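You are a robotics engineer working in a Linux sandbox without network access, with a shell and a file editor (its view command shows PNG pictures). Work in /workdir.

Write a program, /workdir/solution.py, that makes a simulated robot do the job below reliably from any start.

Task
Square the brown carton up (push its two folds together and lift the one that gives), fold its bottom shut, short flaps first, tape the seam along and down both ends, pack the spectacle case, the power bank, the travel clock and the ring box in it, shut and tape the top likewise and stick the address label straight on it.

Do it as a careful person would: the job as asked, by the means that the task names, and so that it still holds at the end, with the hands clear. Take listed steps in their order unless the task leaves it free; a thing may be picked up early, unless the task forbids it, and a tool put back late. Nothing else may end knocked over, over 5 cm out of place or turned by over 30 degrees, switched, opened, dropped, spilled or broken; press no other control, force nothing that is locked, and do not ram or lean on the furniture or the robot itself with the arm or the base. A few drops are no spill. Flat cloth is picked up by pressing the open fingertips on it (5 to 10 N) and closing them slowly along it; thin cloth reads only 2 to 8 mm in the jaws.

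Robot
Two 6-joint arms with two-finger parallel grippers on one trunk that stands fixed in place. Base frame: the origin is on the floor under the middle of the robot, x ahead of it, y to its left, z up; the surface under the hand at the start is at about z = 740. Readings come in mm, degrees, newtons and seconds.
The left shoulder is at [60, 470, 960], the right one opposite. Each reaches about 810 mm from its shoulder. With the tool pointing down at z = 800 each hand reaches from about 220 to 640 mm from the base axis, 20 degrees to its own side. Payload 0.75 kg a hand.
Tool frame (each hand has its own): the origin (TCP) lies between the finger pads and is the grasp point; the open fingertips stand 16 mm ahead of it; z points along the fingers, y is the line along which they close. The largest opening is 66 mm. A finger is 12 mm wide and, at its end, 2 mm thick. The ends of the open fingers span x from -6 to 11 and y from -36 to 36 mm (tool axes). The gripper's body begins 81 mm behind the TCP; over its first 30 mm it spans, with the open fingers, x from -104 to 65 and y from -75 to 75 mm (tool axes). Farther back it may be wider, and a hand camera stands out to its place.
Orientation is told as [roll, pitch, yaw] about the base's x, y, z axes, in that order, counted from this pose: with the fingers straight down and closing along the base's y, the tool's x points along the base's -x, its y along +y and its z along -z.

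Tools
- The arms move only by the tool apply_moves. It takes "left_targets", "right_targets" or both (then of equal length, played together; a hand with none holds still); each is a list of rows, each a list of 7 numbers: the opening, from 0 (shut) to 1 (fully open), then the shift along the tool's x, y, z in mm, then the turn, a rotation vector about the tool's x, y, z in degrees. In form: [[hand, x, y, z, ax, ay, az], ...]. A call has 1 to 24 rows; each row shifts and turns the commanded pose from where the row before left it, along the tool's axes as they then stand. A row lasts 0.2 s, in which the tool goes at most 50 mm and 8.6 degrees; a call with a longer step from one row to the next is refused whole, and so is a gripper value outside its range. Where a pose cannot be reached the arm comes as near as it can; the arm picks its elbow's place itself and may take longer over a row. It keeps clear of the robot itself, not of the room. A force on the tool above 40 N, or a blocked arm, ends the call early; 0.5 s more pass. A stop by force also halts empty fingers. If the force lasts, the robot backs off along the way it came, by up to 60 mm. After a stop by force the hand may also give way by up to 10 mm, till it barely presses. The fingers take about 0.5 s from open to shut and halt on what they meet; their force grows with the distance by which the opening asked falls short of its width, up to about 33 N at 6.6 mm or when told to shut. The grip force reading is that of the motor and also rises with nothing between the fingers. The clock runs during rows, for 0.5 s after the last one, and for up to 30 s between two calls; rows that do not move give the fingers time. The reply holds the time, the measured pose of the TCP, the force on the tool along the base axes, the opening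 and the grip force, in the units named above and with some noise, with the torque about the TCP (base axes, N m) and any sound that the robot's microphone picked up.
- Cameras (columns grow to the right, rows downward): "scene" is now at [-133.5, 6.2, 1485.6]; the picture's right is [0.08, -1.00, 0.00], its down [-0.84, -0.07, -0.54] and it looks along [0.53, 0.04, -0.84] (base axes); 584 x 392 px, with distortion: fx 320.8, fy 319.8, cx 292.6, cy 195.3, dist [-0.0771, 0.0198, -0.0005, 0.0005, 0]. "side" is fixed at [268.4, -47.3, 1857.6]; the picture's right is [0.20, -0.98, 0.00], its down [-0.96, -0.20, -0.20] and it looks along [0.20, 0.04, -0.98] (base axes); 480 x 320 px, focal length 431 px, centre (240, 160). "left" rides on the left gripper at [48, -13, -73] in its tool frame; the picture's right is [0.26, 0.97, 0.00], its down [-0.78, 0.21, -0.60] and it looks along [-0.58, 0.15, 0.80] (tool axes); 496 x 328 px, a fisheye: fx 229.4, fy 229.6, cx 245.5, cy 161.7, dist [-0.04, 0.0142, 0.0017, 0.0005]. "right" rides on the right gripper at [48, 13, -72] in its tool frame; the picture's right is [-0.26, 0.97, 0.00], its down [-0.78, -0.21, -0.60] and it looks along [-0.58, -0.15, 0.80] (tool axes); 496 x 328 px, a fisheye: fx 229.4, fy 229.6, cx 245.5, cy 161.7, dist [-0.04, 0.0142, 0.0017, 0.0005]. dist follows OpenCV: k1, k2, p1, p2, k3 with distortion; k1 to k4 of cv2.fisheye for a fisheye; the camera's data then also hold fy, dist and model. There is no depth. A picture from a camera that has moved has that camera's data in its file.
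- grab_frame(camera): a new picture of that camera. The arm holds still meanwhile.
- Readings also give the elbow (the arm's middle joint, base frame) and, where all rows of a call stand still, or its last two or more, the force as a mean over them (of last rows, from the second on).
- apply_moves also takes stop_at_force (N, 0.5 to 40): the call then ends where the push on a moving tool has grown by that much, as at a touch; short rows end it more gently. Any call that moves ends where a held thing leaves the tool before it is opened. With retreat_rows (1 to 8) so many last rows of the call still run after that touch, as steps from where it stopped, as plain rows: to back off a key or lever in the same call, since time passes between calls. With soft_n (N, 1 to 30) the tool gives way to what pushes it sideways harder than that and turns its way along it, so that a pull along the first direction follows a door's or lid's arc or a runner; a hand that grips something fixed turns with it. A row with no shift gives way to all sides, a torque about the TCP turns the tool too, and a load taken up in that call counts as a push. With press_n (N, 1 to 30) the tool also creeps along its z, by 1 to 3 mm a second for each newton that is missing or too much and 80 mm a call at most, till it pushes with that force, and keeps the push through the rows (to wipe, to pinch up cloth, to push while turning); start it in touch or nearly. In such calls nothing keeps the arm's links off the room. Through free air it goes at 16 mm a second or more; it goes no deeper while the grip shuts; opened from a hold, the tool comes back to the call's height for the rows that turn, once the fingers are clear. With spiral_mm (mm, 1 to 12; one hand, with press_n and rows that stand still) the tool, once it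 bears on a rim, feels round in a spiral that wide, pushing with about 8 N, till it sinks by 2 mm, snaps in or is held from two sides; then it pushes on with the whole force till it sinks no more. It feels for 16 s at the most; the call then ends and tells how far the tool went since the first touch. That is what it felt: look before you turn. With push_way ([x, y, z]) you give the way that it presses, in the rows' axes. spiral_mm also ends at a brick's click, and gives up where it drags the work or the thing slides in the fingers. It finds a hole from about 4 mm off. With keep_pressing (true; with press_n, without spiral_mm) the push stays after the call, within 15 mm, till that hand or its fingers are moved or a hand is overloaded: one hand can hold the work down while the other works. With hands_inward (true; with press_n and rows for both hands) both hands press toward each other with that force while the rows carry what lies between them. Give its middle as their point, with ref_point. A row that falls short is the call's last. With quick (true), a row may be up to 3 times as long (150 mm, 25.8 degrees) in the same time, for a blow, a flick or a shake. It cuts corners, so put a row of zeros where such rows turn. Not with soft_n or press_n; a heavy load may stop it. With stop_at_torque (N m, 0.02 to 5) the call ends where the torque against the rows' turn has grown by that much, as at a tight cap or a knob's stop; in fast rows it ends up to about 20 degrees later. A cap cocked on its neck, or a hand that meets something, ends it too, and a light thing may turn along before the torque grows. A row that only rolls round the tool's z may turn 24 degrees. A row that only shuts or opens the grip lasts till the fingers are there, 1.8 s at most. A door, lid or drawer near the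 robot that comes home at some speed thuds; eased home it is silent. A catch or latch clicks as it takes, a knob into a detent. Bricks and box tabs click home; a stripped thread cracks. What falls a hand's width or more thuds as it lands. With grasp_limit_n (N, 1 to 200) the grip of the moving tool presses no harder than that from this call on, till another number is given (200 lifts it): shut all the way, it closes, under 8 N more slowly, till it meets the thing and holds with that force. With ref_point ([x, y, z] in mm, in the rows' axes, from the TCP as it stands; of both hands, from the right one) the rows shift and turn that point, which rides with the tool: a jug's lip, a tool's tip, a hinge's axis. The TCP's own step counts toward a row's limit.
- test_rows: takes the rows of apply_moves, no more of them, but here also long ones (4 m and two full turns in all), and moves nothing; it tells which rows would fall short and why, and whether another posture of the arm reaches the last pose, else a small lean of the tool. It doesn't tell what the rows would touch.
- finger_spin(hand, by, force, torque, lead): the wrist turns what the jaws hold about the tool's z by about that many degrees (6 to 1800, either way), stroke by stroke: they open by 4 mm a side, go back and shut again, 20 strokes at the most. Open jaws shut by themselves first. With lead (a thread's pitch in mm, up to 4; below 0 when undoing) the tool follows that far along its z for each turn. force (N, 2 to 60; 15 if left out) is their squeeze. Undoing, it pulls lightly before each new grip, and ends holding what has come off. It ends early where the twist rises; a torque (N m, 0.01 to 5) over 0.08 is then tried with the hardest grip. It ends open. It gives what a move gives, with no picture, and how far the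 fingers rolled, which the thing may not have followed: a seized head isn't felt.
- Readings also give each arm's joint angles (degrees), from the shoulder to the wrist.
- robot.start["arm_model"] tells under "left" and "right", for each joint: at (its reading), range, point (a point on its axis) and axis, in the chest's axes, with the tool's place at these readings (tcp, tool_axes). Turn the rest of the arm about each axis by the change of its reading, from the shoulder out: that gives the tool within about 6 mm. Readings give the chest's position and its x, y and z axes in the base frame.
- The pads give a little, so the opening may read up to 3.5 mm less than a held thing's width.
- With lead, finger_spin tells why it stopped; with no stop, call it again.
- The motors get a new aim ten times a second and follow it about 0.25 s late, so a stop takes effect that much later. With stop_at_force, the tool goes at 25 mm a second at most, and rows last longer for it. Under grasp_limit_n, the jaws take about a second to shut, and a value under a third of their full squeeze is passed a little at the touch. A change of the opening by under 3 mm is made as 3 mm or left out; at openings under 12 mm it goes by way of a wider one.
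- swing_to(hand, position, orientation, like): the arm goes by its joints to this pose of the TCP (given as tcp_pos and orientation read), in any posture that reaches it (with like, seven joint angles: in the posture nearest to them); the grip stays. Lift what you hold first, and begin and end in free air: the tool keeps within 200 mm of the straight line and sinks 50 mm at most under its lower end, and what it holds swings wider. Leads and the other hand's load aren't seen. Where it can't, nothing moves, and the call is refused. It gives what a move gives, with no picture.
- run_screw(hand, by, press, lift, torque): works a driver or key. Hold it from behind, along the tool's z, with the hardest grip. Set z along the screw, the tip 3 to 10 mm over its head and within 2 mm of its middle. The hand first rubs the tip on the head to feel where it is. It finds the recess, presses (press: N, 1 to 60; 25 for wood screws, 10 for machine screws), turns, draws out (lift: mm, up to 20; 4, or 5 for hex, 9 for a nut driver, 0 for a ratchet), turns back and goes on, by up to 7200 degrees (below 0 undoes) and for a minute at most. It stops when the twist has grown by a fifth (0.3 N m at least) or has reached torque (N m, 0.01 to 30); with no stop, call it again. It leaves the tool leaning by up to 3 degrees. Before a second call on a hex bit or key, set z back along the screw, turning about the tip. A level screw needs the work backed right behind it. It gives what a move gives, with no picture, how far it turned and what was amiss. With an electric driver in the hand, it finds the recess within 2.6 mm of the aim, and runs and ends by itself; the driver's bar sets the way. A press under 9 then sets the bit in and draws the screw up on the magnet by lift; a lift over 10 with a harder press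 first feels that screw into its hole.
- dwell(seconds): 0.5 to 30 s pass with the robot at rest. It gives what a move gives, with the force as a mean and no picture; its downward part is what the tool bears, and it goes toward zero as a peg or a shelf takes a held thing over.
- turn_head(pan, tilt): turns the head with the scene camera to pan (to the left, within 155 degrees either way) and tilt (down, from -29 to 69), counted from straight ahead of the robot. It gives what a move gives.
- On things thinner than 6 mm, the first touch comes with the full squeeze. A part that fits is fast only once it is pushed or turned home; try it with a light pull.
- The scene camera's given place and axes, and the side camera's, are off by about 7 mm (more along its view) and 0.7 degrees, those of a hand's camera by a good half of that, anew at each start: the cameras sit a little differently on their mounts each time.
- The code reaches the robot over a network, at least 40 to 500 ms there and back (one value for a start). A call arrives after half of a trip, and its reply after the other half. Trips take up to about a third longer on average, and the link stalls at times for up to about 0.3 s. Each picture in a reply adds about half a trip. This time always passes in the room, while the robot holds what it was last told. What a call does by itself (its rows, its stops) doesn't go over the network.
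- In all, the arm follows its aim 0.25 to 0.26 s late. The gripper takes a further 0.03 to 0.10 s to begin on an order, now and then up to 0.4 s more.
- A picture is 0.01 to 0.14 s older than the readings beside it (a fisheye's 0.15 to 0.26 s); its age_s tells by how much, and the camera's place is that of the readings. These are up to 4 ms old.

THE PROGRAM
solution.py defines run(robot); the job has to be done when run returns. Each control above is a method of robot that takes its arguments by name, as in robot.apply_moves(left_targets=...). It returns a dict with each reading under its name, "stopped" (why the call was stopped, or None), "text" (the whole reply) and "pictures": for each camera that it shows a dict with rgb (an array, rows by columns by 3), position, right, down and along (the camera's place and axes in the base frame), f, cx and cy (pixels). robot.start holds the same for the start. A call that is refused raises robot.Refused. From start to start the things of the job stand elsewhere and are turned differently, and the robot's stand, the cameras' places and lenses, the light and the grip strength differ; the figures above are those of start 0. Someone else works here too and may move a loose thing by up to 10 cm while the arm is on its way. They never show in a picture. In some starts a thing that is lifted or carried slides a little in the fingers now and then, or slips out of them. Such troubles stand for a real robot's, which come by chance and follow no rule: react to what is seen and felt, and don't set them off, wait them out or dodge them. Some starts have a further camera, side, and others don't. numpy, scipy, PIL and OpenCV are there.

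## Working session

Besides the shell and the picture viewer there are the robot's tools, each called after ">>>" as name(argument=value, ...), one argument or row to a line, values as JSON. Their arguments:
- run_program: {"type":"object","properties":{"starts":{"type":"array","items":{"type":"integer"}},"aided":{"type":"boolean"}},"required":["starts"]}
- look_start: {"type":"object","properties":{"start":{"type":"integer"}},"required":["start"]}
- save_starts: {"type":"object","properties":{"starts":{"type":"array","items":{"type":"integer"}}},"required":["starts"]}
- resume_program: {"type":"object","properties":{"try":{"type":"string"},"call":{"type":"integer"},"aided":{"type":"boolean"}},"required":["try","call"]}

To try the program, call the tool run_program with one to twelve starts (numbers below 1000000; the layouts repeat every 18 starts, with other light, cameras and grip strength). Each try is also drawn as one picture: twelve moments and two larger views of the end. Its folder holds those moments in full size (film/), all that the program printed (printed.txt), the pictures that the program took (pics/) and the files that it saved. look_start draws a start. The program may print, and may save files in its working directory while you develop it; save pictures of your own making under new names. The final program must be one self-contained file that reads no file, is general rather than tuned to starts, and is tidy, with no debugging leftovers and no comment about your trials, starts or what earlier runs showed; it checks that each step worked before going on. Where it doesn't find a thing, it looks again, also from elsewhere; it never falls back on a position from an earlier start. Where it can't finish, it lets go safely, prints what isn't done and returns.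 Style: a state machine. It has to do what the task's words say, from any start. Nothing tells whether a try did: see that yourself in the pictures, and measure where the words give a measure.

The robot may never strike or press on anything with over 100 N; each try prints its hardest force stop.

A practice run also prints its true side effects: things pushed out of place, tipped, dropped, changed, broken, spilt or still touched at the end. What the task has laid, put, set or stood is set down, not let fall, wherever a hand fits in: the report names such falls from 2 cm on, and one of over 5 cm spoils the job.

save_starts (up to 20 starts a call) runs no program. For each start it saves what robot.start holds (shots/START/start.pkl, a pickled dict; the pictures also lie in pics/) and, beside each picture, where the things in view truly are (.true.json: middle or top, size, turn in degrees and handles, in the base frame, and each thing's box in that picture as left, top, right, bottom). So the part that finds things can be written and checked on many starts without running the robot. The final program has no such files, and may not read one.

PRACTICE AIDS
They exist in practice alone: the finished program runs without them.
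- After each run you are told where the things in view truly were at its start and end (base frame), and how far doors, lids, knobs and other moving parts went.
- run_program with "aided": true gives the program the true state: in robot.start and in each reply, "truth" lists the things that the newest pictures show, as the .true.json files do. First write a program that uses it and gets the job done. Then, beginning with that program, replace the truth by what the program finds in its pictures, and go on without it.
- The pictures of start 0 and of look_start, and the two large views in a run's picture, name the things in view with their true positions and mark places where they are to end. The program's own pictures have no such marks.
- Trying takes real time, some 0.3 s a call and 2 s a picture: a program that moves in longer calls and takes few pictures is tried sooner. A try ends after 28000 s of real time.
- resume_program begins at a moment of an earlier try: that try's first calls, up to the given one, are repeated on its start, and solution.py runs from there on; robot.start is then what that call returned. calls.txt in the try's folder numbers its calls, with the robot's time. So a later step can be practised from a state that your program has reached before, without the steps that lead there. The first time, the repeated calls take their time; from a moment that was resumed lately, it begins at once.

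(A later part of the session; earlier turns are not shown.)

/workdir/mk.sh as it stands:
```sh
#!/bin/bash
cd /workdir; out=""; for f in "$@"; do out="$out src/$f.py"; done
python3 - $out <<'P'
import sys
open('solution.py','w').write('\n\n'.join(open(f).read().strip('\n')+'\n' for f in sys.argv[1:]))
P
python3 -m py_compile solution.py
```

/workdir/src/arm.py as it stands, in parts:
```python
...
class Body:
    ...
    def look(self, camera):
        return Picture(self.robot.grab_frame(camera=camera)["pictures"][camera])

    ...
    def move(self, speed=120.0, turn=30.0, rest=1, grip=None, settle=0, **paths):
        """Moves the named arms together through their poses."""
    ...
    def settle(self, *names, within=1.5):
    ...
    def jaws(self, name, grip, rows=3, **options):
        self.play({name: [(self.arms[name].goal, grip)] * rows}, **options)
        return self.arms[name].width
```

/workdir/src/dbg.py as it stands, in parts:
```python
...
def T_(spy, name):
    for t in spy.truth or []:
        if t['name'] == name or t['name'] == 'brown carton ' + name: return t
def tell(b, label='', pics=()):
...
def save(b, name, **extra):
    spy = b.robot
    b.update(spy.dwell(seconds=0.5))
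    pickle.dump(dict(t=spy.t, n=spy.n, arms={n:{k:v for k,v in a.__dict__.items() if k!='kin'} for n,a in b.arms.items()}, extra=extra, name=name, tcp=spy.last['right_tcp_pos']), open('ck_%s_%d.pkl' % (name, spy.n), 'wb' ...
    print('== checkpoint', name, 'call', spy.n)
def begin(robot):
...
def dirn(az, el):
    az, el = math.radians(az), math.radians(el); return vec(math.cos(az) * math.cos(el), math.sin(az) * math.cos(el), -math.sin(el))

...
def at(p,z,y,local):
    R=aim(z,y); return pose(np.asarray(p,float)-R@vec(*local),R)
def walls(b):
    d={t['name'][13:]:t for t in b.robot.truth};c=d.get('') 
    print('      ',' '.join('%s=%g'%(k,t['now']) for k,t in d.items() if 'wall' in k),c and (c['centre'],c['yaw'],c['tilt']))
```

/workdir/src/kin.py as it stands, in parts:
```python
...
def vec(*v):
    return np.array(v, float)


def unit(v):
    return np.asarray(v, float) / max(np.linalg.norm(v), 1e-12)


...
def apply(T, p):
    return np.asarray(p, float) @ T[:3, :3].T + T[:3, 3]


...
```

View /workdir/v/m.png

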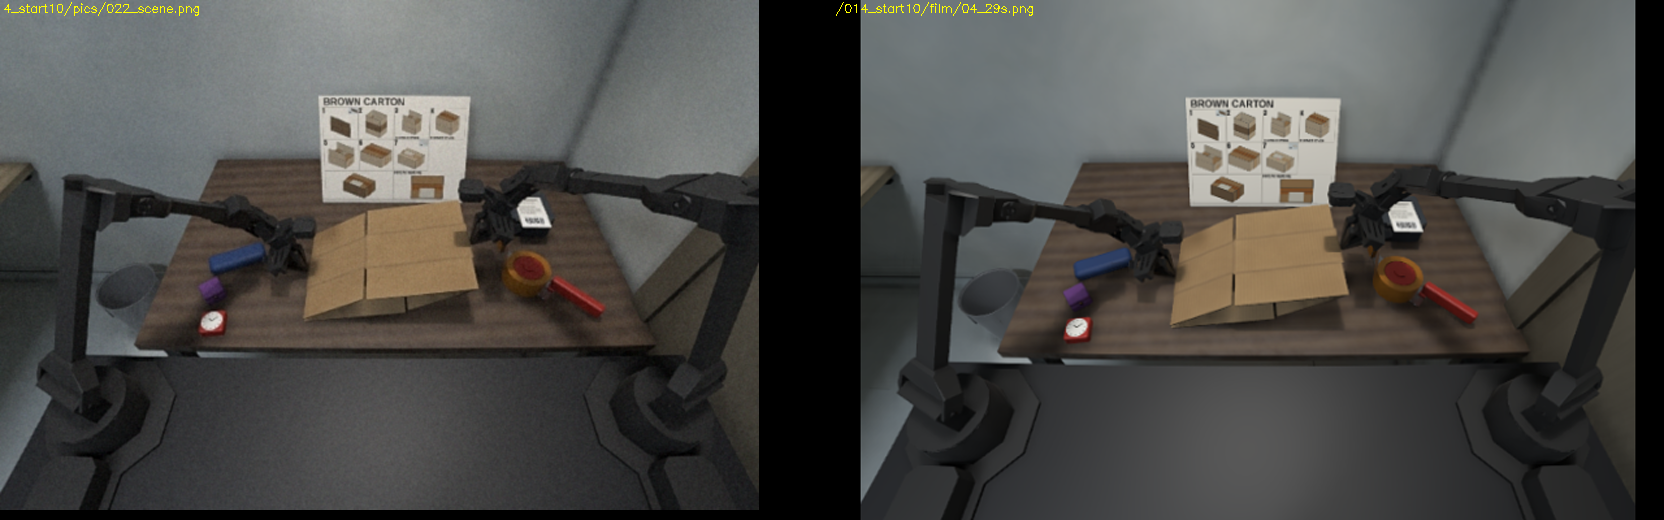

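```bash
cd /workdir; cat > src/e5.py <<'E'
def run(robot):
    b,ck,ex=begin(robot);L,R=b.left,b.right
    lp=lambda y,z,x=445,el=63:at((x,y,z),dirn(-90,el),X,(-6,0,16))
    rp=lambda y,z,x=445,el=86:at((x,y,z),dirn(90,el),-X,(-6,0,16))
    b.robot.turn_head(pan=0,tilt=50)
    b.move(left=lp(185,850),right=rp(-268,850),grip=0.0,settle=2);b.look('scene')
    b.move(left=lp(185,765),right=rp(-268,760),speed=80)
    b.move(left=lp(185,738),right=rp(-268,734),speed=30)
    zl=apply(L.T,(-6,0,16))[2];zr=apply(R.T,(-6,0,16))[2]
    b.move(left=lp(185,zl-1),right=rp(-268,zr+2),speed=30)
    b.move(left=lp(163,zl-1),right=rp(-243,zr+2),speed=30)
    yl=apply(L.T,(-6,0,16))[1];yr=apply(R.T,(-6,0,16))[1]
    L.push=vec(0,-20,0);R.push=vec(0,20,0)
    b.move(left=lp(yl,zl-1),right=rp(yr,zr+2),rest=6)
    def arc(a,r=0):
        el=max(45,86-max(0,a-12)*.6);s,c=math.sin(math.radians(a)),math.cos(math.radians(a))
        return rp(yr+170*(1-c)-r*s,zr+2+170*s-r*c,el=el)
    def go(a,f):
        d=unit(vec(0,240+170*math.cos(math.radians(a)),-170*math.sin(math.radians(a))))
        L.push=vec(0,-f*d[1],0);R.push=f*d
        b.move(left=lp(yl,zl-1+min(3,a/10),el=max(45,63-max(0,a-20)*.6)),right=arc(a),speed=40,rest=2);tell(b,a);walls(b)
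    for a,f in((4,20),(12,18),(22,12),(35,10),(50,10),(65,8)): go(a,f)
    tell(b,'65',['scene']);save(b,'a65')
    for A in (90,110,130):
        for a in range(70,A+1,20): go(a,6)
        b.look('scene')
        L.push=R.push=np.zeros(3)
        b.move(right=[arc(q,10) for q in range(A,29,-5)],speed=60,rest=2);tell(b,'back');walls(b)
        b.robot.dwell(seconds=5);walls(b);b.look('scene')
    tell(b,'end',['left','right','scene'])
E
sed -i "s/c=d.get('') /c=T_(b.robot,'brown carton')/; s/for t in b.robot.truth};/for t in b.robot.truth if t['name'].startswith('brown')};/" src/dbg.py; ./mk.sh kin cam arm dbg e5
```

```text
(no output)
```

>>> run_program(
  starts=[10],
  aided=true,
)

```text
start 10: the program ran to its end; ended at 73 s after 42 calls; force stops 10, the hardest at 40 N; side effects: parcel left is still touched; parcel right is still touched; picture: runs/015_start10/film.png
truly, at the start (base frame, mm): brown carton middle [445.0, 45.0, 742.0], turned -90.0 degrees; spectacle case middle [487.0, 369.0, 757.0], turned -67.0 degrees; brown carton inside top [400.0, 45.0, 828.0], turned -90.0 degrees; power bank middle [599.0, 281.0, 751.0], turned -61.0 degrees; travel clock middle [296.0, 381.0, 753.0], turned -83.0 degrees; ring box middle [384.0, 406.0, 757.0], turned -53.0 degrees; address label middle [605.0, -410.0, 815.0], turned -90.0 degrees; brown carton front bottom flap middle [351.0, 45.0, 742.0], turned to 0.0 degrees (shut 90.0, open 0.0); brown carton back bottom flap middle [351.0, -125.0, 752.0], turned to 0.0 degrees (shut 90.0, open 0.0); brown carton left bottom flap middle [355.0, 80.0, 749.0], turned to 0.0 degrees (shut 90.0, open 0.0); brown carton left wall middle [445.0, 80.0, 749.0], turned to 2.0 degrees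 (shut 90.0, open 0.0); brown carton back wall middle [445.0, -125.0, 752.0], turned to 178.0 degrees (shut 90.0, open 0.0); brown carton front top flap middle [539.0, 45.0, 742.0], turned to 0.0 degrees (shut 90.0, open 0.0); brown carton left top flap middle [535.0, 80.0, 749.0], turned to 0.0 degrees (shut 90.0, open 0.0); brown carton back top flap middle [539.0, -125.0, 752.0], turned to 0.0 degrees (shut 90.0, open 0.0); red tape gun middle [411.0, -396.0, 769.0], turned 45.0 degrees
truly, at the end (base frame, mm): brown carton middle [495.0, 141.0, 785.0], turned -85.0 degrees; spectacle case middle [487.0, 369.0, 757.0], turned -67.0 degrees; brown carton inside top [448.0, 169.0, 866.0], turned -85.0 degrees; power bank middle [601.0, 315.0, 751.0], turned -52.0 degrees; travel clock middle [296.0, 381.0, 753.0], turned -83.0 degrees; ring box middle [384.0, 406.0, 757.0], turned -53.0 degrees; address label middle [605.0, -410.0, 815.0], turned -90.0 degrees; brown carton left wall middle [492.0, 177.0, 779.0], turned to 2.0 degrees (shut 90.0, open 0.0); brown carton right wall middle [512.0, -48.0, 863.0], turned to 2.0 degrees (shut 90.0, open 0.0); brown carton left top flap middle [581.0, 185.0, 779.0], turned to 0.1 degrees (shut 90.0, open 0.0); brown carton left bottom flap middle [402.0, 168.0, 779.0], turned to 0.0 degrees (shut 90.0, open 0.0); brown carton front top flap middle [588.0, 150.0, 785.0], turned to 0.0 degrees (shut 90.0, open 0.0); brown carton right bottom flap middle [423.0, -56.0, 863.0], turned to -0.0 degrees (shut 90.0, open 0.0); brown carton back wall middle [509.0, -13.0, 856.0], turned to 178.0 degrees (shut 90.0, open 0.0); brown carton right top flap middle [602.0, -40.0, 863.0], turned to -0.0 degrees (shut 90.0, open 0.0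); brown carton front bottom flap middle [402.0, 133.0, 785.0], turned to 0.0 degrees (shut 90.0, open 0.0)
truly, parts that move: brown carton front bottom flap turns from 90 (shut) to 0 (open) degrees: 0 at the start, 0 to 0 on the way, 0 at the end; brown carton back bottom flap turns from 90 (shut) to 0 (open) degrees: 0 at the start, 0 to 0 on the way, 0 at the end; brown carton left bottom flap turns from 90 (shut) to 0 (open) degrees: 0 at the start, 0 to 0 on the way, 0 at the end; brown carton left wall turns from 90 (shut) to 0 (open) degrees: 2 at the start, 2 to 2.1 on the way, 2 at the end; brown carton back wall turns from 90 (shut) to 0 (open) degrees: 178 at the start, 177.9 to 178 on the way, 178 at the end; brown carton front top flap turns from 90 (shut) to 0 (open) degrees: 0 at the start, 0 to 0 on the way, 0 at the end; brown carton left top flap turns from 90 (shut) to 0 (open) degrees: 0 at the start, 0 to 0.1 on the way, 0.1 at the end; brown carton back top flap turns from 90 (shut) to 0 (open) degrees: 0 at the start, 0 to 0 on the way, 0 at the end
-166.  917.] lag[0. 0. 0.] F[ 5.  1. -1.] w0
       left wall=2 back wall=178 ([475.0, 106.0, 790.0], -86.0, 24)
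stopped: stopped in row 8 (right hand): the force on the tool passed its limit at 40 N (the readings are from after the stop); the commanded pose is now the measured one
#29 t50 back | l [474. 220. 767.] lag[0. 0. 0.] F[-5.  2.  3.] w0 | r [ 509. -149.  920.] lag[0. 0. 0.] F[ 8.  2. -0.] w0
       left wall=2 back wall=178 ([486.0, 121.0, 791.0], -84.0, 24)
       left wall=2 back wall=178 ([486.0, 121.0, 791.0], -84.0, 24)
#32 t58 70 | l [471. 207. 767.] lag[-26. -22. -14.] F[-10.  31.  21.] w0 | r [ 452. -160.  914.] lag[-7. 16. -2.] F[ 12. -14.   2.] w0
       left wall=2.1 back wall=178 ([468.0, 112.0, 789.0], -93.0, 23)
stopped: stopped in row 3 (left hand): the force on the tool passed its limit at 40 N (the readings are from after the stop); the commanded pose is now the measured one
#33 t59 90 | l [473. 207. 769.] lag[0. 0. 0.] F[-0. -0.  0.] w0 | r [ 457. -160.  916.] lag[0. 0. 0.] F[6. 3. 0.] w0
       left wall=2 back wall=178 ([471.0, 113.0, 790.0], -92.0, 24)
stopped: stopped in row 7 (right hand): the force on the tool passed its limit at 40 N (the readings are from after the stop); the commanded pose is now the measured one
#34 t61 110 | l [474. 212. 769.] lag[0. 0. 0.] F[-6.  3.  5.] w0 | r [ 474. -154.  914.] lag[0. 0. 0.] F[7. 3. 0.] w0
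       left wall=2 back wall=178 ([476.0, 119.0, 789.0], -90.0, 23)
stopped: stopped in row 8 (right hand): the force on the tool passed its limit at 40 N (the readings are from after the stop); the commanded pose is now the measured one
#35 t63 130 | l [476. 217. 769.] lag[0. 0. 0.] F[-4.  4.  3.] w0 | r [ 495. -152.  904.] lag[0. 0. 0.] F[ 9.  3. -1.] w0
       left wall=2 back wall=178 ([483.0, 124.0, 786.0], -87.0, 22)
stopped: stopped in row 8 (right hand): the force on the tool passed its limit at 40 N (the readings are from after the stop); the commanded pose is now the measured one
#37 t66 back | l [485. 233. 770.] lag[0. 0. 0.] F[-5.  2.  3.] w0 | r [ 516. -134.  901.] lag[0. 0. 0.] F[10.  3. -2.] w0
       left wall=2 back wall=178 ([495.0, 142.0, 786.0], -84.0, 22)
       left wall=2 back wall=178 ([495.0, 141.0, 785.0], -85.0, 21)
#42 t72 end | l [485. 233. 770.] lag[0. 0. 0.] F[-5.  2.  3.] w0 | r [ 516. -134.  901.] lag[0. 0. 0.] F[10.  3. -2.] w0
       lw=2 rw=2 ltf=0.1 lbf=0 ftf=0 rbf=-0 kw=178 rtf=-0 fbf=0 in ([448.0, 169.0, 866.0], -85.0) fw ([495.0, 141.0, 785.0], -85.0, 21)
```

```bash
cd /workdir; head -12 runs/015_start10/printed.txt | cut -c1-200; head -16 runs/015_start10/calls.txt | cut -c1-160
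```

```text
#11 t18 4 | l [445. 176. 760.] lag[-0.  5. -6.] F[ 7. 11. -1.] w0 | r [ 441. -241.  763.] lag[ 4. -8.  7.] F[ -0. -18.  -9.] w0
       left wall=2.1 back wall=177.9 ([444.0, 55.0, 743.0], -90.0, 1)
#12 t20 12 | l [445. 177. 761.] lag[-0.  4. -5.] F[ 7. 11. -2.] w0 | r [ 441. -238.  788.] lag[ 4. -7.  6.] F[ -2. -18.  -8.] w0
       left wall=2.1 back wall=177.9 ([444.0, 57.0, 751.0], -90.0, 4)
#13 t22 22 | l [445. 176. 762.] lag[-0.  6. -6.] F[ 7.  4. -1.] w0 | r [ 442. -233.  817.] lag[ 3. -5.  4.] F[12. -4. -4.] w0
       left wall=2.1 back wall=177.9 ([445.0, 59.0, 760.0], -90.0, 9)
#14 t24 35 | l [444. 177. 763.] lag[ 1.  6. -7.] F[-0.  7. 12.] w0 | r [ 442. -222.  849.] lag[3. 0. 5.] F[ 6. -7. -4.] w0
       left wall=2 back wall=178 ([445.0, 66.0, 769.0], -90.0, 13)
#15 t26 50 | l [449. 184. 762.] lag[-4.  1. -9.] F[ 1. 13. 13.] w0 | r [ 450. -205.  883.] lag[-5. 12.  1.] F[ -3. -21.  -0.] w0
       left wall=2 back wall=178 ([452.0, 77.0, 779.0], -90.0, 18)
#16 t28 65 | l [453. 190. 762.] lag[ -8.  -6. -10.] F[-1. 20. 19.] w0 | r [ 465. -189.  910.] lag[-20.  31.  -3.] F[ -5. -36.   9.] w0
       left wall=2.1 back wall=178 ([459.0, 86.0, 787.0], -88.0, 23)
1 1.2 s turn_head
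2 5.3 s apply_moves
3 6.4 s apply_moves
4 7.4 s apply_moves
5 7.5 s grab_frame
6 9.7 s apply_moves
7 11.6 s apply_moves
8 12.8 s apply_moves
9 14.7 s apply_moves
10 16.8 s apply_moves
11 18.2 s apply_moves
12 19.9 s apply_moves
13 21.8 s apply_moves
14 23.8 s apply_moves
15 26.1 s apply_moves
16 28.3 s apply_moves
```

```bash
cd /workdir; sed -i 's/L.push=vec(0,-20,0)/L.push=vec(0,-20,-10)/; s/L.push=vec(0,-f\*d\[1\],0)/L.push=vec(0,-f*d[1],-8)/' src/e5.py; sed -i "s/    for a,f in((4,20),(12,18)/    tell(b,'push');print(zl,zr,yl,yr)\n    for a,f in((4,20),(12,18)/; s/    tell(b,'65',\['scene'\]);save(b,'a65')/    if T_(b.robot,'left wall')['now']<30: return\n    tell(b,'65',['scene']);save(b,'a65')/" src/e5.py; ./mk.sh kin cam arm dbg e5
```

```text
(no output)
```

>>> run_program(
  starts=[10],
  aided=true,
)

```text
start 10: the program ran to its end; ended at 29 s after 17 calls; force stops 1, the hardest at 40 N; side effects: parcel right is still touched; parcel left is still touched; picture: runs/016_start10/film.png
truly, at the start (base frame, mm): brown carton middle [445.0, 45.0, 742.0], turned -90.0 degrees; spectacle case middle [487.0, 369.0, 757.0], turned -67.0 degrees; brown carton inside top [400.0, 45.0, 828.0], turned -90.0 degrees; power bank middle [599.0, 281.0, 751.0], turned -61.0 degrees; travel clock middle [296.0, 381.0, 753.0], turned -83.0 degrees; ring box middle [384.0, 406.0, 757.0], turned -53.0 degrees; address label middle [605.0, -410.0, 815.0], turned -90.0 degrees; brown carton front bottom flap middle [351.0, 45.0, 742.0], turned to 0.0 degrees (shut 90.0, open 0.0); brown carton back bottom flap middle [351.0, -125.0, 752.0], turned to 0.0 degrees (shut 90.0, open 0.0); brown carton left bottom flap middle [355.0, 80.0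, 749.0], turned to 0.0 degrees (shut 90.0, open 0.0); brown carton left wall middle [445.0, 80.0, 749.0], turned to 2.0 degrees (shut 90.0, open 0.0); brown carton back wall middle [445.0, -125.0, 752.0], turned to 178.0 degrees (shut 90.0, open 0.0); brown carton front top flap middle [539.0, 45.0, 742.0], turned to 0.0 degrees (shut 90.0, open 0.0); brown carton left top flap middle [535.0, 80.0, 749.0], turned to 0.0 degrees (shut 90.0, open 0.0); brown carton back top flap middle [539.0, -125.0, 752.0], turned to 0.0 degrees (shut 90.0, open 0.0); red tape gun middle [411.0, -396.0, 769.0], turned 45.0 degrees
truly, at the end (base frame, mm): brown carton middle [461.0, 76.0, 787.0], turned -88.0 degrees; spectacle case middle [487.0, 369.0, 757.0], turned -67.0 degrees; brown carton inside top [415.0, 107.0, 868.0], turned -88.0 degrees; power bank middle [599.0, 281.0, 751.0], turned -61.0 degrees; travel clock middle [296.0, 381.0, 753.0], turned -83.0 degrees; ring box middle [384.0, 406.0, 757.0], turned -53.0 degrees; address label middle [605.0, -410.0, 815.0], turned -90.0 degrees; brown carton left wall middle [460.0, 111.0, 780.0], turned to 2.1 degrees (shut 90.0, open 0.0); brown carton right wall middle [469.0, -112.0, 869.0], turned to 2.0 degrees (shut 90.0, open 0.0); brown carton left top flap middle [550.0, 115.0, 780.0], turned to 0.0 degrees (shut 90.0, open 0.0); brown carton left bottom flap middle [370.0, 107.0, 780.0], turned to 0.0 degrees (shut 90.0, open 0.0); brown carton right bottom flap middle [379.0, -116.0, 869.0], turned to -0.0 degrees (shut 90.0, open 0.0); brown carton back wall middle [468.0, -77.0, 862.0], turned to 178.0 degrees (shut 90.0, open 0.0); brown carton right top flap middle [559.0, -108.0, 869.0], turned to -0.0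 degrees (shut 90.0, open 0.0); brown carton front top flap middle [555.0, 80.0, 787.0], turned to 0.0 degrees (shut 90.0, open 0.0); brown carton front bottom flap middle [367.0, 72.0, 787.0], turned to 0.0 degrees (shut 90.0, open 0.0)
truly, parts that move: brown carton front bottom flap turns from 90 (shut) to 0 (open) degrees: 0 at the start, 0 to 0 on the way, 0 at the end; brown carton back bottom flap turns from 90 (shut) to 0 (open) degrees: 0 at the start, 0 to 0 on the way, 0 at the end; brown carton left bottom flap turns from 90 (shut) to 0 (open) degrees: 0 at the start, 0 to 0 on the way, 0 at the end; brown carton left wall turns from 90 (shut) to 0 (open) degrees: 2 at the start, 2 to 2.1 on the way, 2.1 at the end; brown carton back wall turns from 90 (shut) to 0 (open) degrees: 178 at the start, 178 to 178 on the way, 178 at the end; brown carton front top flap turns from 90 (shut) to 0 (open) degrees: 0 at the start, 0 to 0 on the way, 0 at the end; brown carton left top flap turns from 90 (shut) to 0 (open) degrees: 0 at the start, 0 to 0 on the way, 0 at the end; brown carton back top flap turns from 90 (shut) to 0 (open) degrees: 0 at the start, 0 to 0 on the way, 0 at the end
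#11 t18 push | l [446. 178. 756.] lag[-2.  0. -1.] F[ 8. 16.  8.] w0 | r [ 444. -244.  758.] lag[ 2. -4.  0.] F[-12. -28.   7.] w0
743.812467449694 740.9587884063163 165.91189000909378 -241.53638122716126
#12 t19 4 | l [446. 179. 756.] lag[-1. -0. -1.] F[ 3. 18.  4.] w0 | r [ 442. -244.  763.] lag[ 3. -4.  8.] F[ -2. -21.  -9.] w0
       left wall=2 back wall=178 ([445.0, 52.0, 743.0], -90.0, 1)
#13 t21 12 | l [443. 180. 756.] lag[ 2. -1. -1.] F[ 9. 12. -0.] w0 | r [ 442. -242.  787.] lag[ 3. -3.  7.] F[ -2. -20.  -7.] w0
       left wall=2 back wall=178 ([445.0, 53.0, 750.0], -90.0, 4)
#14 t23 22 | l [445. 180. 757.] lag[ 0. -1. -1.] F[6. 9. 0.] w0 | r [ 443. -238.  817.] lag[ 2. -0.  4.] F[11. -7. -4.] w0
       left wall=2 back wall=178 ([445.0, 55.0, 759.0], -90.0, 8)
#15 t25 35 | l [445. 182. 757.] lag[ 0. -2. -1.] F[-2. 13. 13.] w0 | r [ 446. -229.  851.] lag[-1.  7.  3.] F[  7. -13.  -2.] w0
       left wall=2.1 back wall=178 ([447.0, 59.0, 769.0], -90.0, 13)
#16 t27 50 | l [450. 192. 753.] lag[ -5. -10.  -0.] F[-1. 20. 14.] w0 | r [ 453. -212.  886.] lag[-8. 19. -1.] F[ -4. -28.   3.] w0
       left wall=2.1 back wall=178 ([454.0, 69.0, 780.0], -90.0, 19)
stopped: stopped in row 8 (right hand): the force on the tool passed its limit at 40 N (the readings are from after the stop); the commanded pose is now the measured one
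#17 t29 65 | l [452. 197. 753.] lag[0. 0. 0.] F[-3. 26. 16.] w0 | r [ 469. -199.  910.] lag[0. 0. 0.] F[ -4. -40.  10.] w0
       left wall=2.1 back wall=178 ([461.0, 76.0, 787.0], -88.0, 22)
```

```bash
cd /workdir; cat > src/e6.py <<'E'
def run(robot):
    b,ck,ex=begin(robot);L,R=b.left,b.right
    b.robot.turn_head(pan=0,tilt=50)
    def lp(y,z,kind,el):
        d=dirn(-90,el)
        return at((445,y,z),d,X,(-6,0,16)) if kind=='H' else at((445,y,z),d,np.cross(d,X)*-1,(0,0,16))
    def rp(y,z,el): return at((445,y,z),dirn(90,el),-X,(-6,0,16))
    def tips(): return apply(L.T,(-6,0,16) if lk=='H' else (0,0,16)),apply(R.T,(-6,0,16))
    first=True
    for lk,le,re_,h in (('V',50,86,2),('V',55,86,2),('V',60,86,2),('V',55,62,3),('V',55,62,5),('V',55,62,7),('H',58,62,5),('H',63,86,2)):
        y0=45 if first else T_(b.robot,'left wall')['centre'][1]-35
        b.move(left=lp(y0+140,800,lk,le),right=rp(y0-310,800,re_),grip=0.0,settle=2,turn=40)
        if first: b.look('scene');print(L.q)
        first=False
        b.move(left=lp(y0+140,760,lk,le),right=rp(y0-310,760,re_),speed=80)
        b.move(left=lp(y0+140,732,lk,le),right=rp(y0-310,734,re_),speed=30)
        zl,zr=[t[2] for t in tips()]
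        b.move(left=lp(y0+140,zl-2,lk,le),right=rp(y0-310,zr+h,re_),speed=30);b.settle('right',within=1)
        b.move(left=lp(y0+118,zl-2,lk,le),right=rp(y0-287,zr+h,re_),speed=30)
        yl,yr=[t[1] for t in tips()];out=[]
        hh=tips()[1][2]-zr
        for f,up in ((10,0),(10,7),(10,11),(20,11)):
            L.push=vec(0,-f,-6);R.push=vec(0,f,0)
            b.move(left=lp(yl,zl-2,lk,le),right=rp(yr,zr+h+up,re_),speed=20,rest=4)
            out.append((T_(b.robot,'left wall')['now'],round(tips()[1][2]-zr-hh,1),round(tips()[0][2]-zl,1)))
        L.push=vec(0,0,0);R.push=vec(0,0,0)
        b.move(left=lp(yl,zl,lk,le),right=rp(yr,zr+h,re_),speed=20,rest=4)
        b.move(left=lp(yl+15,zl+5,lk,le),right=rp(yr-15,zr+h,re_),speed=40)
        print(lk,le,re_,h,'z',vec(zl,zr,hh),'gap %.1f'%(yl-yr),[tuple(map(float,o)) for o in out],'rest',T_(b.robot,'left wall')['now'])
    b.robot.turn_head(pan=150,tilt=0)
E
./mk.sh kin cam arm dbg e6
```

```text
(no output)
```

>>> run_program(
  starts=[10],
  aided=true,
)

```text
start 10: the program ran to its end; ended at 189 s after 123 calls; force stops 0; side effects: none; picture: runs/017_start10/film.png
truly, at the start (base frame, mm): brown carton middle [445.0, 45.0, 742.0], turned -90.0 degrees; spectacle case middle [487.0, 369.0, 757.0], turned -67.0 degrees; brown carton inside top [400.0, 45.0, 828.0], turned -90.0 degrees; power bank middle [599.0, 281.0, 751.0], turned -61.0 degrees; travel clock middle [296.0, 381.0, 753.0], turned -83.0 degrees; ring box middle [384.0, 406.0, 757.0], turned -53.0 degrees; address label middle [605.0, -410.0, 815.0], turned -90.0 degrees; brown carton front bottom flap middle [351.0, 45.0, 742.0], turned to 0.0 degrees (shut 90.0, open 0.0); brown carton back bottom flap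 middle [351.0, -125.0, 752.0], turned to 0.0 degrees (shut 90.0, open 0.0); brown carton left bottom flap middle [355.0, 80.0, 749.0], turned to 0.0 degrees (shut 90.0, open 0.0); brown carton left wall middle [445.0, 80.0, 749.0], turned to 2.0 degrees (shut 90.0, open 0.0); brown carton back wall middle [445.0, -125.0, 752.0], turned to 178.0 degrees (shut 90.0, open 0.0); brown carton front top flap middle [539.0, 45.0, 742.0], turned to 0.0 degrees (shut 90.0, open 0.0); brown carton left top flap middle [535.0, 80.0, 749.0], turned to 0.0 degrees (shut 90.0, open 0.0); brown carton back top flap middle [539.0, -125.0, 752.0], turned to 0.0 degrees (shut 90.0, open 0.0); red tape gun middle [411.0, -396.0, 769.0], turned 45.0 degrees
truly, at the end (base frame, mm): brown carton middle [459.0, 125.0, 742.0], turned -86.0 degrees; spectacle case middle [490.0, 342.0, 757.0], turned -66.0 degrees; brown carton inside top [415.0, 122.0, 828.0], turned -86.0 degrees; power bank middle [599.0, 281.0, 751.0], turned -61.0 degrees; travel clock middle [296.0, 381.0, 753.0], turned -83.0 degrees; ring box middle [384.0, 406.0, 757.0], turned -53.0 degrees; address label middle [605.0, -410.0, 815.0], turned -90.0 degrees; brown carton left wall middle [457.0, 161.0, 749.0], turned to 2.0 degrees (shut 90.0, open 0.0); brown carton right bottom flap middle [384.0, -85.0, 745.0], turned to -0.0 degrees (shut 90.0, open 0.0); brown carton left bottom flap middle [367.0, 154.0, 748.0], turned to 0.2 degrees (shut 90.0, open 0.0); brown carton left top flap middle [547.0, 167.0, 748.0], turned to 0.2 degrees (shut 90.0, open 0.0); brown carton back wall middle [471.0, -44.0, 752.0], turned to 178.0 degrees (shut 90.0, open 0.0); brown carton back bottom flap middle [377.0, -50.0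, 751.0], turned to 0.3 degrees (shut 90.0, open 0.0); brown carton right top flap middle [563.0, -73.0, 745.0], turned to -0.0 degrees (shut 90.0, open 0.0); brown carton front bottom flap middle [366.0, 119.0, 742.0], turned to 0.1 degrees (shut 90.0, open 0.0); brown carton front top flap middle [553.0, 132.0, 742.0], turned to 0.1 degrees (shut 90.0, open 0.0)
truly, parts that move: brown carton front bottom flap turns from 90 (shut) to 0 (open) degrees: 0 at the start, 0 to 0.2 on the way, 0.1 at the end; brown carton back bottom flap turns from 90 (shut) to 0 (open) degrees: 0 at the start, 0 to 0.3 on the way, 0.3 at the end; brown carton left bottom flap turns from 90 (shut) to 0 (open) degrees: 0 at the start, 0 to 0.3 on the way, 0.2 at the end; brown carton left wall turns from 90 (shut) to 0 (open) degrees: 2 at the start, 2 to 4.7 on the way, 2 at the end; brown carton back wall turns from 90 (shut) to 0 (open) degrees: 178 at the start, 175.3 to 178 on the way, 178 at the end; brown carton front top flap turns from 90 (shut) to 0 (open) degrees: 0 at the start, 0 to 0.1 on the way, 0.1 at the end; brown carton left top flap turns from 90 (shut) to 0 (open) degrees: 0 at the start, 0 to 0.3 on the way, 0.2 at the end; brown carton back top flap turns from 90 (shut) to 0 (open) degrees: 0 at the start, 0 to 0.3 on the way, 0.3 at the end
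[ 20.9  31.5 105.6  59.7  44.3 -24.6]
V 50 86 2 z [734.8 740.8   3.3] gap 410.9 [(2.0, 0.0, 0.5), (2.0, 2.7, 0.5), (2.0, 7.0, 0.4), (4.7, 8.3, 0.5)] rest 2.0
V 55 86 2 z [735.5 740.8   4.8] gap 411.0 [(2.0, -0.2, 0.5), (2.0, 2.1, 0.5), (2.0, 6.0, 0.6), (2.0, 6.4, 0.5)] rest 2.0
V 60 86 2 z [736.5 740.8   5.1] gap 412.0 [(2.0, -0.4, 0.2), (2.0, 0.1, 0.3), (2.0, 4.6, 0.2), (3.7, 5.4, 0.4)] rest 2.0
V 55 62 3 z [742.5 746.3   3.9] gap 404.7 [(2.0, 0.6, 0.8), (2.0, 3.8, 0.7), (2.0, 7.3, 0.7), (2.0, 9.1, 2.3)] rest 2.0
V 55 62 5 z [742.2 746.4   8.9] gap 405.8 [(2.0, 0.7, 1.2), (2.0, 6.6, 1.4), (2.0, 10.3, 1.4), (2.0, 13.5, 2.9)] rest 2.0
V 55 62 7 z [742.5 746.5   9.7] gap 405.5 [(2.0, 1.1, 0.7), (2.0, 7.0, 0.7), (2.0, 11.1, 0.7), (2.0, 13.6, 2.3)] rest 2.0
H 58 62 5 z [742.9 746.3   9. ] gap 414.1 [(2.0, 0.5, 1.0), (2.0, 6.6, 0.9), (2.0, 10.6, 0.9), (2.0, 13.4, 2.3)] rest 2.0
H 63 86 2 z [742.9 740.7   5.2] gap 414.3 [(2.0, -0.0, 0.7), (2.0, 1.9, 0.8), (2.0, 6.3, 0.9), (2.0, 6.7, 1.0)] rest 2.0
```

View /workdir/runs/017_start10/film.png

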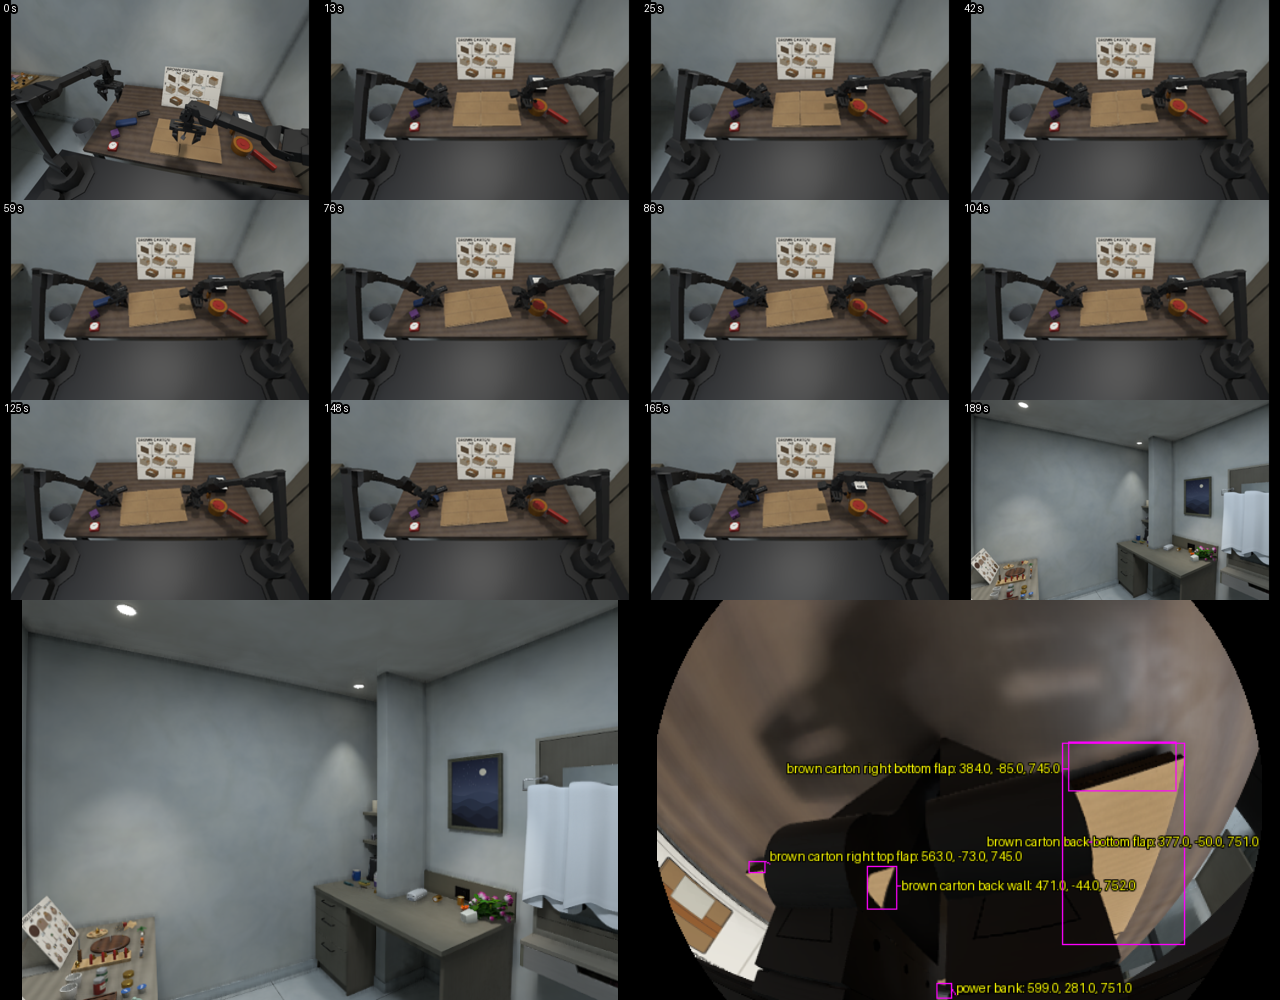

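```bash
cd /workdir; cat > src/e6.py <<'E'
def run(robot):
    b,ck,ex=begin(robot);L,R=b.left,b.right
    b.robot.turn_head(pan=0,tilt=50)
    LT,RT=(-6,0,16),(0,-33,16)
    def lp(y,z,el=62): return at((445,y,z),dirn(-90,el),X,LT)
    def rp(y,z,el=78): return at((445,y,z),dirn(90,el),Y,RT)
    def tips(): return apply(L.T,LT),apply(R.T,RT)
    b.jaws('left',0)
    b.move(left=lp(190,850),right=rp(-270,850),turn=40);b.look('scene')
    for h in (11,13,9,15,7,11,5):
        b.move(left=lp(190,760),right=rp(-270,760),speed=80)
        b.move(left=lp(190,738),right=rp(-270,735),speed=30)
        zl,zr=[t[2] for t in tips()]
        b.move(left=lp(190,zl-2),right=rp(-270,zr+h),speed=30)
        b.move(left=lp(163,zl-2),right=rp(-252,zr+h),speed=30)
        hh=tips()[1][2]-zr;h2=h+(h-hh)*.7
        b.move(left=lp(163,zl-2),right=rp(-241,zr+h2),speed=30)
        yl,yr=[t[1] for t in tips()];out=[]
        hh=tips()[1][2]-zr
        for f,up in ((10,0),(10,8),(15,10),(22,10)):
            L.push=vec(0,-f,-6);R.push=vec(0,f,0)
            b.move(left=lp(yl,zl-2),right=rp(yr,zr+h2+up),speed=20,rest=4)
            out.append((T_(b.robot,'left wall')['now'],round(tips()[1][2]-zr-hh,1),round(tips()[0][2]-zl,1),round(R.width)))
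        b.look('right')
        L.push=vec(0,0,0);R.push=vec(0,0,0)
        b.move(left=lp(yl,zl),right=rp(yr,zr+h),speed=20,rest=4)
        b.move(left=lp(190,760),right=rp(-270,760),speed=40);b.look('scene')
        print(h,'z',vec(zl,zr,hh),'gap %.1f'%(yl-yr),[tuple(map(float,o)) for o in out],'rest',T_(b.robot,'left wall')['now'],T_(b.robot,'left wall')['centre'])
E
./mk.sh kin cam arm dbg e6
```

```text
(no output)
```

>>> run_program(
  starts=[10],
  aided=true,
)

```text
start 10: the program ran to its end; ended at 141 s after 95 calls; force stops 1, the hardest at 40 N; side effects: none; picture: runs/018_start10/film.png
truly, at the start (base frame, mm): brown carton middle [445.0, 45.0, 742.0], turned -90.0 degrees; spectacle case middle [487.0, 369.0, 757.0], turned -67.0 degrees; brown carton inside top [400.0, 45.0, 828.0], turned -90.0 degrees; power bank middle [599.0, 281.0, 751.0], turned -61.0 degrees; travel clock middle [296.0, 381.0, 753.0], turned -83.0 degrees; ring box middle [384.0, 406.0, 757.0], turned -53.0 degrees; address label middle [605.0, -410.0, 815.0], turned -90.0 degrees; brown carton front bottom flap middle [351.0, 45.0, 742.0], turned to 0.0 degrees (shut 90.0, open 0.0); brown carton back bottom flap middle [351.0, -125.0, 752.0], turned to 0.0 degrees (shut 90.0, open 0.0); brown carton left bottom flap middle [355.0, 80.0, 749.0], turned to 0.0 degrees (shut 90.0, open 0.0); brown carton left wall middle [445.0, 80.0, 749.0], turned to 2.0 degrees (shut 90.0, open 0.0); brown carton back wall middle [445.0, -125.0, 752.0], turned to 178.0 degrees (shut 90.0, open 0.0); brown carton front top flap middle [539.0, 45.0, 742.0], turned to 0.0 degrees (shut 90.0, open 0.0); brown carton left top flap middle [535.0, 80.0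, 749.0], turned to 0.0 degrees (shut 90.0, open 0.0); brown carton back top flap middle [539.0, -125.0, 752.0], turned to 0.0 degrees (shut 90.0, open 0.0); red tape gun middle [411.0, -396.0, 769.0], turned 45.0 degrees
truly, at the end (base frame, mm): brown carton middle [449.0, 51.0, 742.0], turned -91.0 degrees; spectacle case middle [487.0, 369.0, 757.0], turned -67.0 degrees; brown carton inside top [404.0, 52.0, 828.0], turned -91.0 degrees; power bank middle [599.0, 281.0, 751.0], turned -61.0 degrees; travel clock middle [296.0, 381.0, 753.0], turned -83.0 degrees; ring box middle [384.0, 406.0, 757.0], turned -53.0 degrees; address label middle [605.0, -410.0, 815.0], turned -90.0 degrees; brown carton left wall middle [449.0, 87.0, 749.0], turned to 2.0 degrees (shut 90.0, open 0.0); brown carton back wall middle [447.0, -118.0, 752.0], turned to 178.0 degrees (shut 90.0, open 0.0); brown carton right bottom flap middle [357.0, -153.0, 745.0], turned to 0.0 degrees (shut 90.0, open 0.0); red tape gun middle [410.0, -398.0, 769.0], turned 46.0 degrees; brown carton left bottom flap middle [359.0, 87.0, 749.0], turned to 0.0 degrees (shut 90.0, open 0.0); brown carton left top flap middle [539.0, 86.0, 749.0], turned to 0.0 degrees (shut 90.0, open 0.0); brown carton back bottom flap middle [353.0, -117.0, 752.0], turned to 0.0 degrees (shut 90.0, open 0.0); brown carton back top flap middle [541.0, -119.0, 752.0], turned to 0.0 degrees (shut 90.0, open 0.0); brown carton front bottom flap middle [355.0, 52.0, 742.0], turned to 0.0 degrees (shut 90.0, open 0.0)
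truly, parts that move: brown carton front bottom flap turns from 90 (shut) to 0 (open) degrees: 0 at the start, 0 to 0 on the way, 0 at the end; brown carton back bottom flap turns from 90 (shut) to 0 (open) degrees: 0 at the start, 0 to 0 on the way, 0 at the end; brown carton left bottom flap turns from 90 (shut) to 0 (open) degrees: 0 at the start, 0 to 0 on the way, 0 at the end; brown carton left wall turns from 90 (shut) to 0 (open) degrees: 2 at the start, 2 to 4.8 on the way, 2 at the end; brown carton back wall turns from 90 (shut) to 0 (open) degrees: 178 at the start, 175.2 to 178 on the way, 178 at the end; brown carton front top flap turns from 90 (shut) to 0 (open) degrees: 0 at the start, 0 to 0 on the way, 0 at the end; brown carton left top flap turns from 90 (shut) to 0 (open) degrees: 0 at the start, 0 to 0 on the way, 0 at the end; brown carton back top flap turns from 90 (shut) to 0 (open) degrees: 0 at the start, 0 to 0 on the way, 0 at the end
stopped: stopped in row 6 (left hand): the force on the tool passed its limit at 40 N (the readings are from after the stop); the commanded pose is now the measured one
11 z [743.8 739.8  10. ] gap 417.1 [(2.0, -0.2, 0.5, 66.0), (2.0, 5.3, 0.8, 66.0), (2.0, 7.7, 0.7, 66.0), (4.8, 8.5, 0.8, 66.0)] rest 2.0 [449.0, 88.0, 749.0]
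13 z [743.6 739.9  12.7] gap 420.6 [(2.0, -0.9, 0.7, 66.0), (2.0, 7.6, 0.7, 66.0), (2.0, 10.3, 1.4, 66.0), (2.0, 11.4, 2.3, 66.0)] rest 2.0 [446.0, 77.0, 749.0]
9 z [743.7 740.    8.7] gap 417.8 [(2.0, 0.3, 0.8, 66.0), (2.0, 5.2, 0.8, 66.0), (2.0, 7.3, 0.8, 66.0), (4.4, 7.7, 0.9, 66.0)] rest 2.0 [449.0, 87.0, 749.0]
15 z [743.6 740.1  14. ] gap 418.5 [(2.0, -0.3, 1.0, 66.0), (2.0, 7.3, 1.1, 66.0), (2.0, 12.1, 1.2, 66.0), (2.0, 13.3, 2.1, 66.0)] rest 2.0 [446.0, 73.0, 749.0]
7 z [743.7 740.1   6.3] gap 420.5 [(2.0, -0.1, 0.9, 66.0), (2.0, 6.6, 0.8, 66.0), (2.0, 8.9, 0.8, 66.0), (2.0, 10.8, 1.9, 66.0)] rest 2.0 [445.0, 64.0, 749.0]
11 z [743.8 739.8  10.6] gap 419.3 [(2.0, 0.1, 0.8, 66.0), (2.0, 7.8, 0.6, 66.0), (2.0, 9.4, 0.9, 66.0), (2.0, 11.6, 2.1, 66.0)] rest 2.0 [447.0, 75.0, 749.0]
5 z [743.7 739.9   4.1] gap 417.2 [(2.0, -1.0, 0.9, 66.0), (2.0, 6.4, 0.7, 66.0), (2.0, 7.2, 0.7, 66.0), (2.0, 7.7, 0.6, 66.0)] rest 2.0 [449.0, 87.0, 749.0]
```

```bash
cd /workdir; cat > src/e6.py <<'E'
def run(robot):
    b,ck,ex=begin(robot);L,R=b.left,b.right
    b.robot.turn_head(pan=0,tilt=50)
    RT=(0,-33,16)
    def lp(y,z): return at((435,y,z),dirn(-90,el),Y,LT)
    def rp(y,z,el=78): return at((435,y,z),dirn(90,el),Y,RT)
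    def tips(): return apply(L.T,LT),apply(R.T,RT)
    for el,w,hl,h in ((58,0,-2,10),(58,0,-2,12),(58,0,-2,8),(52,0,-2,10),(64,0,-2,10),(70,1,-2,10),(70,1,3,10),(70,1,5,10)):
        LT=(0,33*w,16)
        b.jaws('left',w)
        b.move(left=lp(195,800),right=rp(-275,800),turn=40);b.look('scene')
        b.move(left=lp(195,755),right=rp(-275,755),speed=80)
        b.move(left=lp(195,730),right=rp(-275,735),speed=30)
        zl,zr=[t[2] for t in tips()]
        b.move(left=lp(195,zl+hl),right=rp(-275,zr+h),speed=30)
        b.move(left=lp(163,zl+hl),right=rp(-252,zr+h),speed=30)
        hh=tips()[1][2]-zr;h2=h+(h-hh)*.7
        b.move(left=lp(160,zl+hl),right=rp(-241,zr+h2),speed=30)
        yl,yr=[t[1] for t in tips()];out=[]
        hh=tips()[1][2]-zr
        for f,up in ((7,0),(7,8),(11,9),(15,10),(22,10)):
            L.push=vec(0,-f,-6*(hl<0));R.push=vec(0,f,0)
            b.move(left=lp(yl,zl+hl),right=rp(yr,zr+h2+up),speed=20,rest=4)
            out.append((T_(b.robot,'left wall')['now'],round(tips()[1][2]-zr-hh,1),round(tips()[0][2]-zl,1)))
        L.push=vec(0,0,0);R.push=vec(0,0,0)
        b.move(left=lp(yl,zl),right=rp(yr,zr+h),speed=20,rest=4)
        b.move(left=lp(195,760),right=rp(-275,760),speed=40);b.look('scene')
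        print(el,w,hl,h,'z',vec(zl,zr,hh),'gap %.1f'%(yl-yr),[tuple(map(float,o)) for o in out[1:]],'rest',T_(b.robot,'left wall')['now'],T_(b.robot,'left wall')['centre'][1])
E
./mk.sh kin cam arm dbg e6
```

```text
(no output)
```

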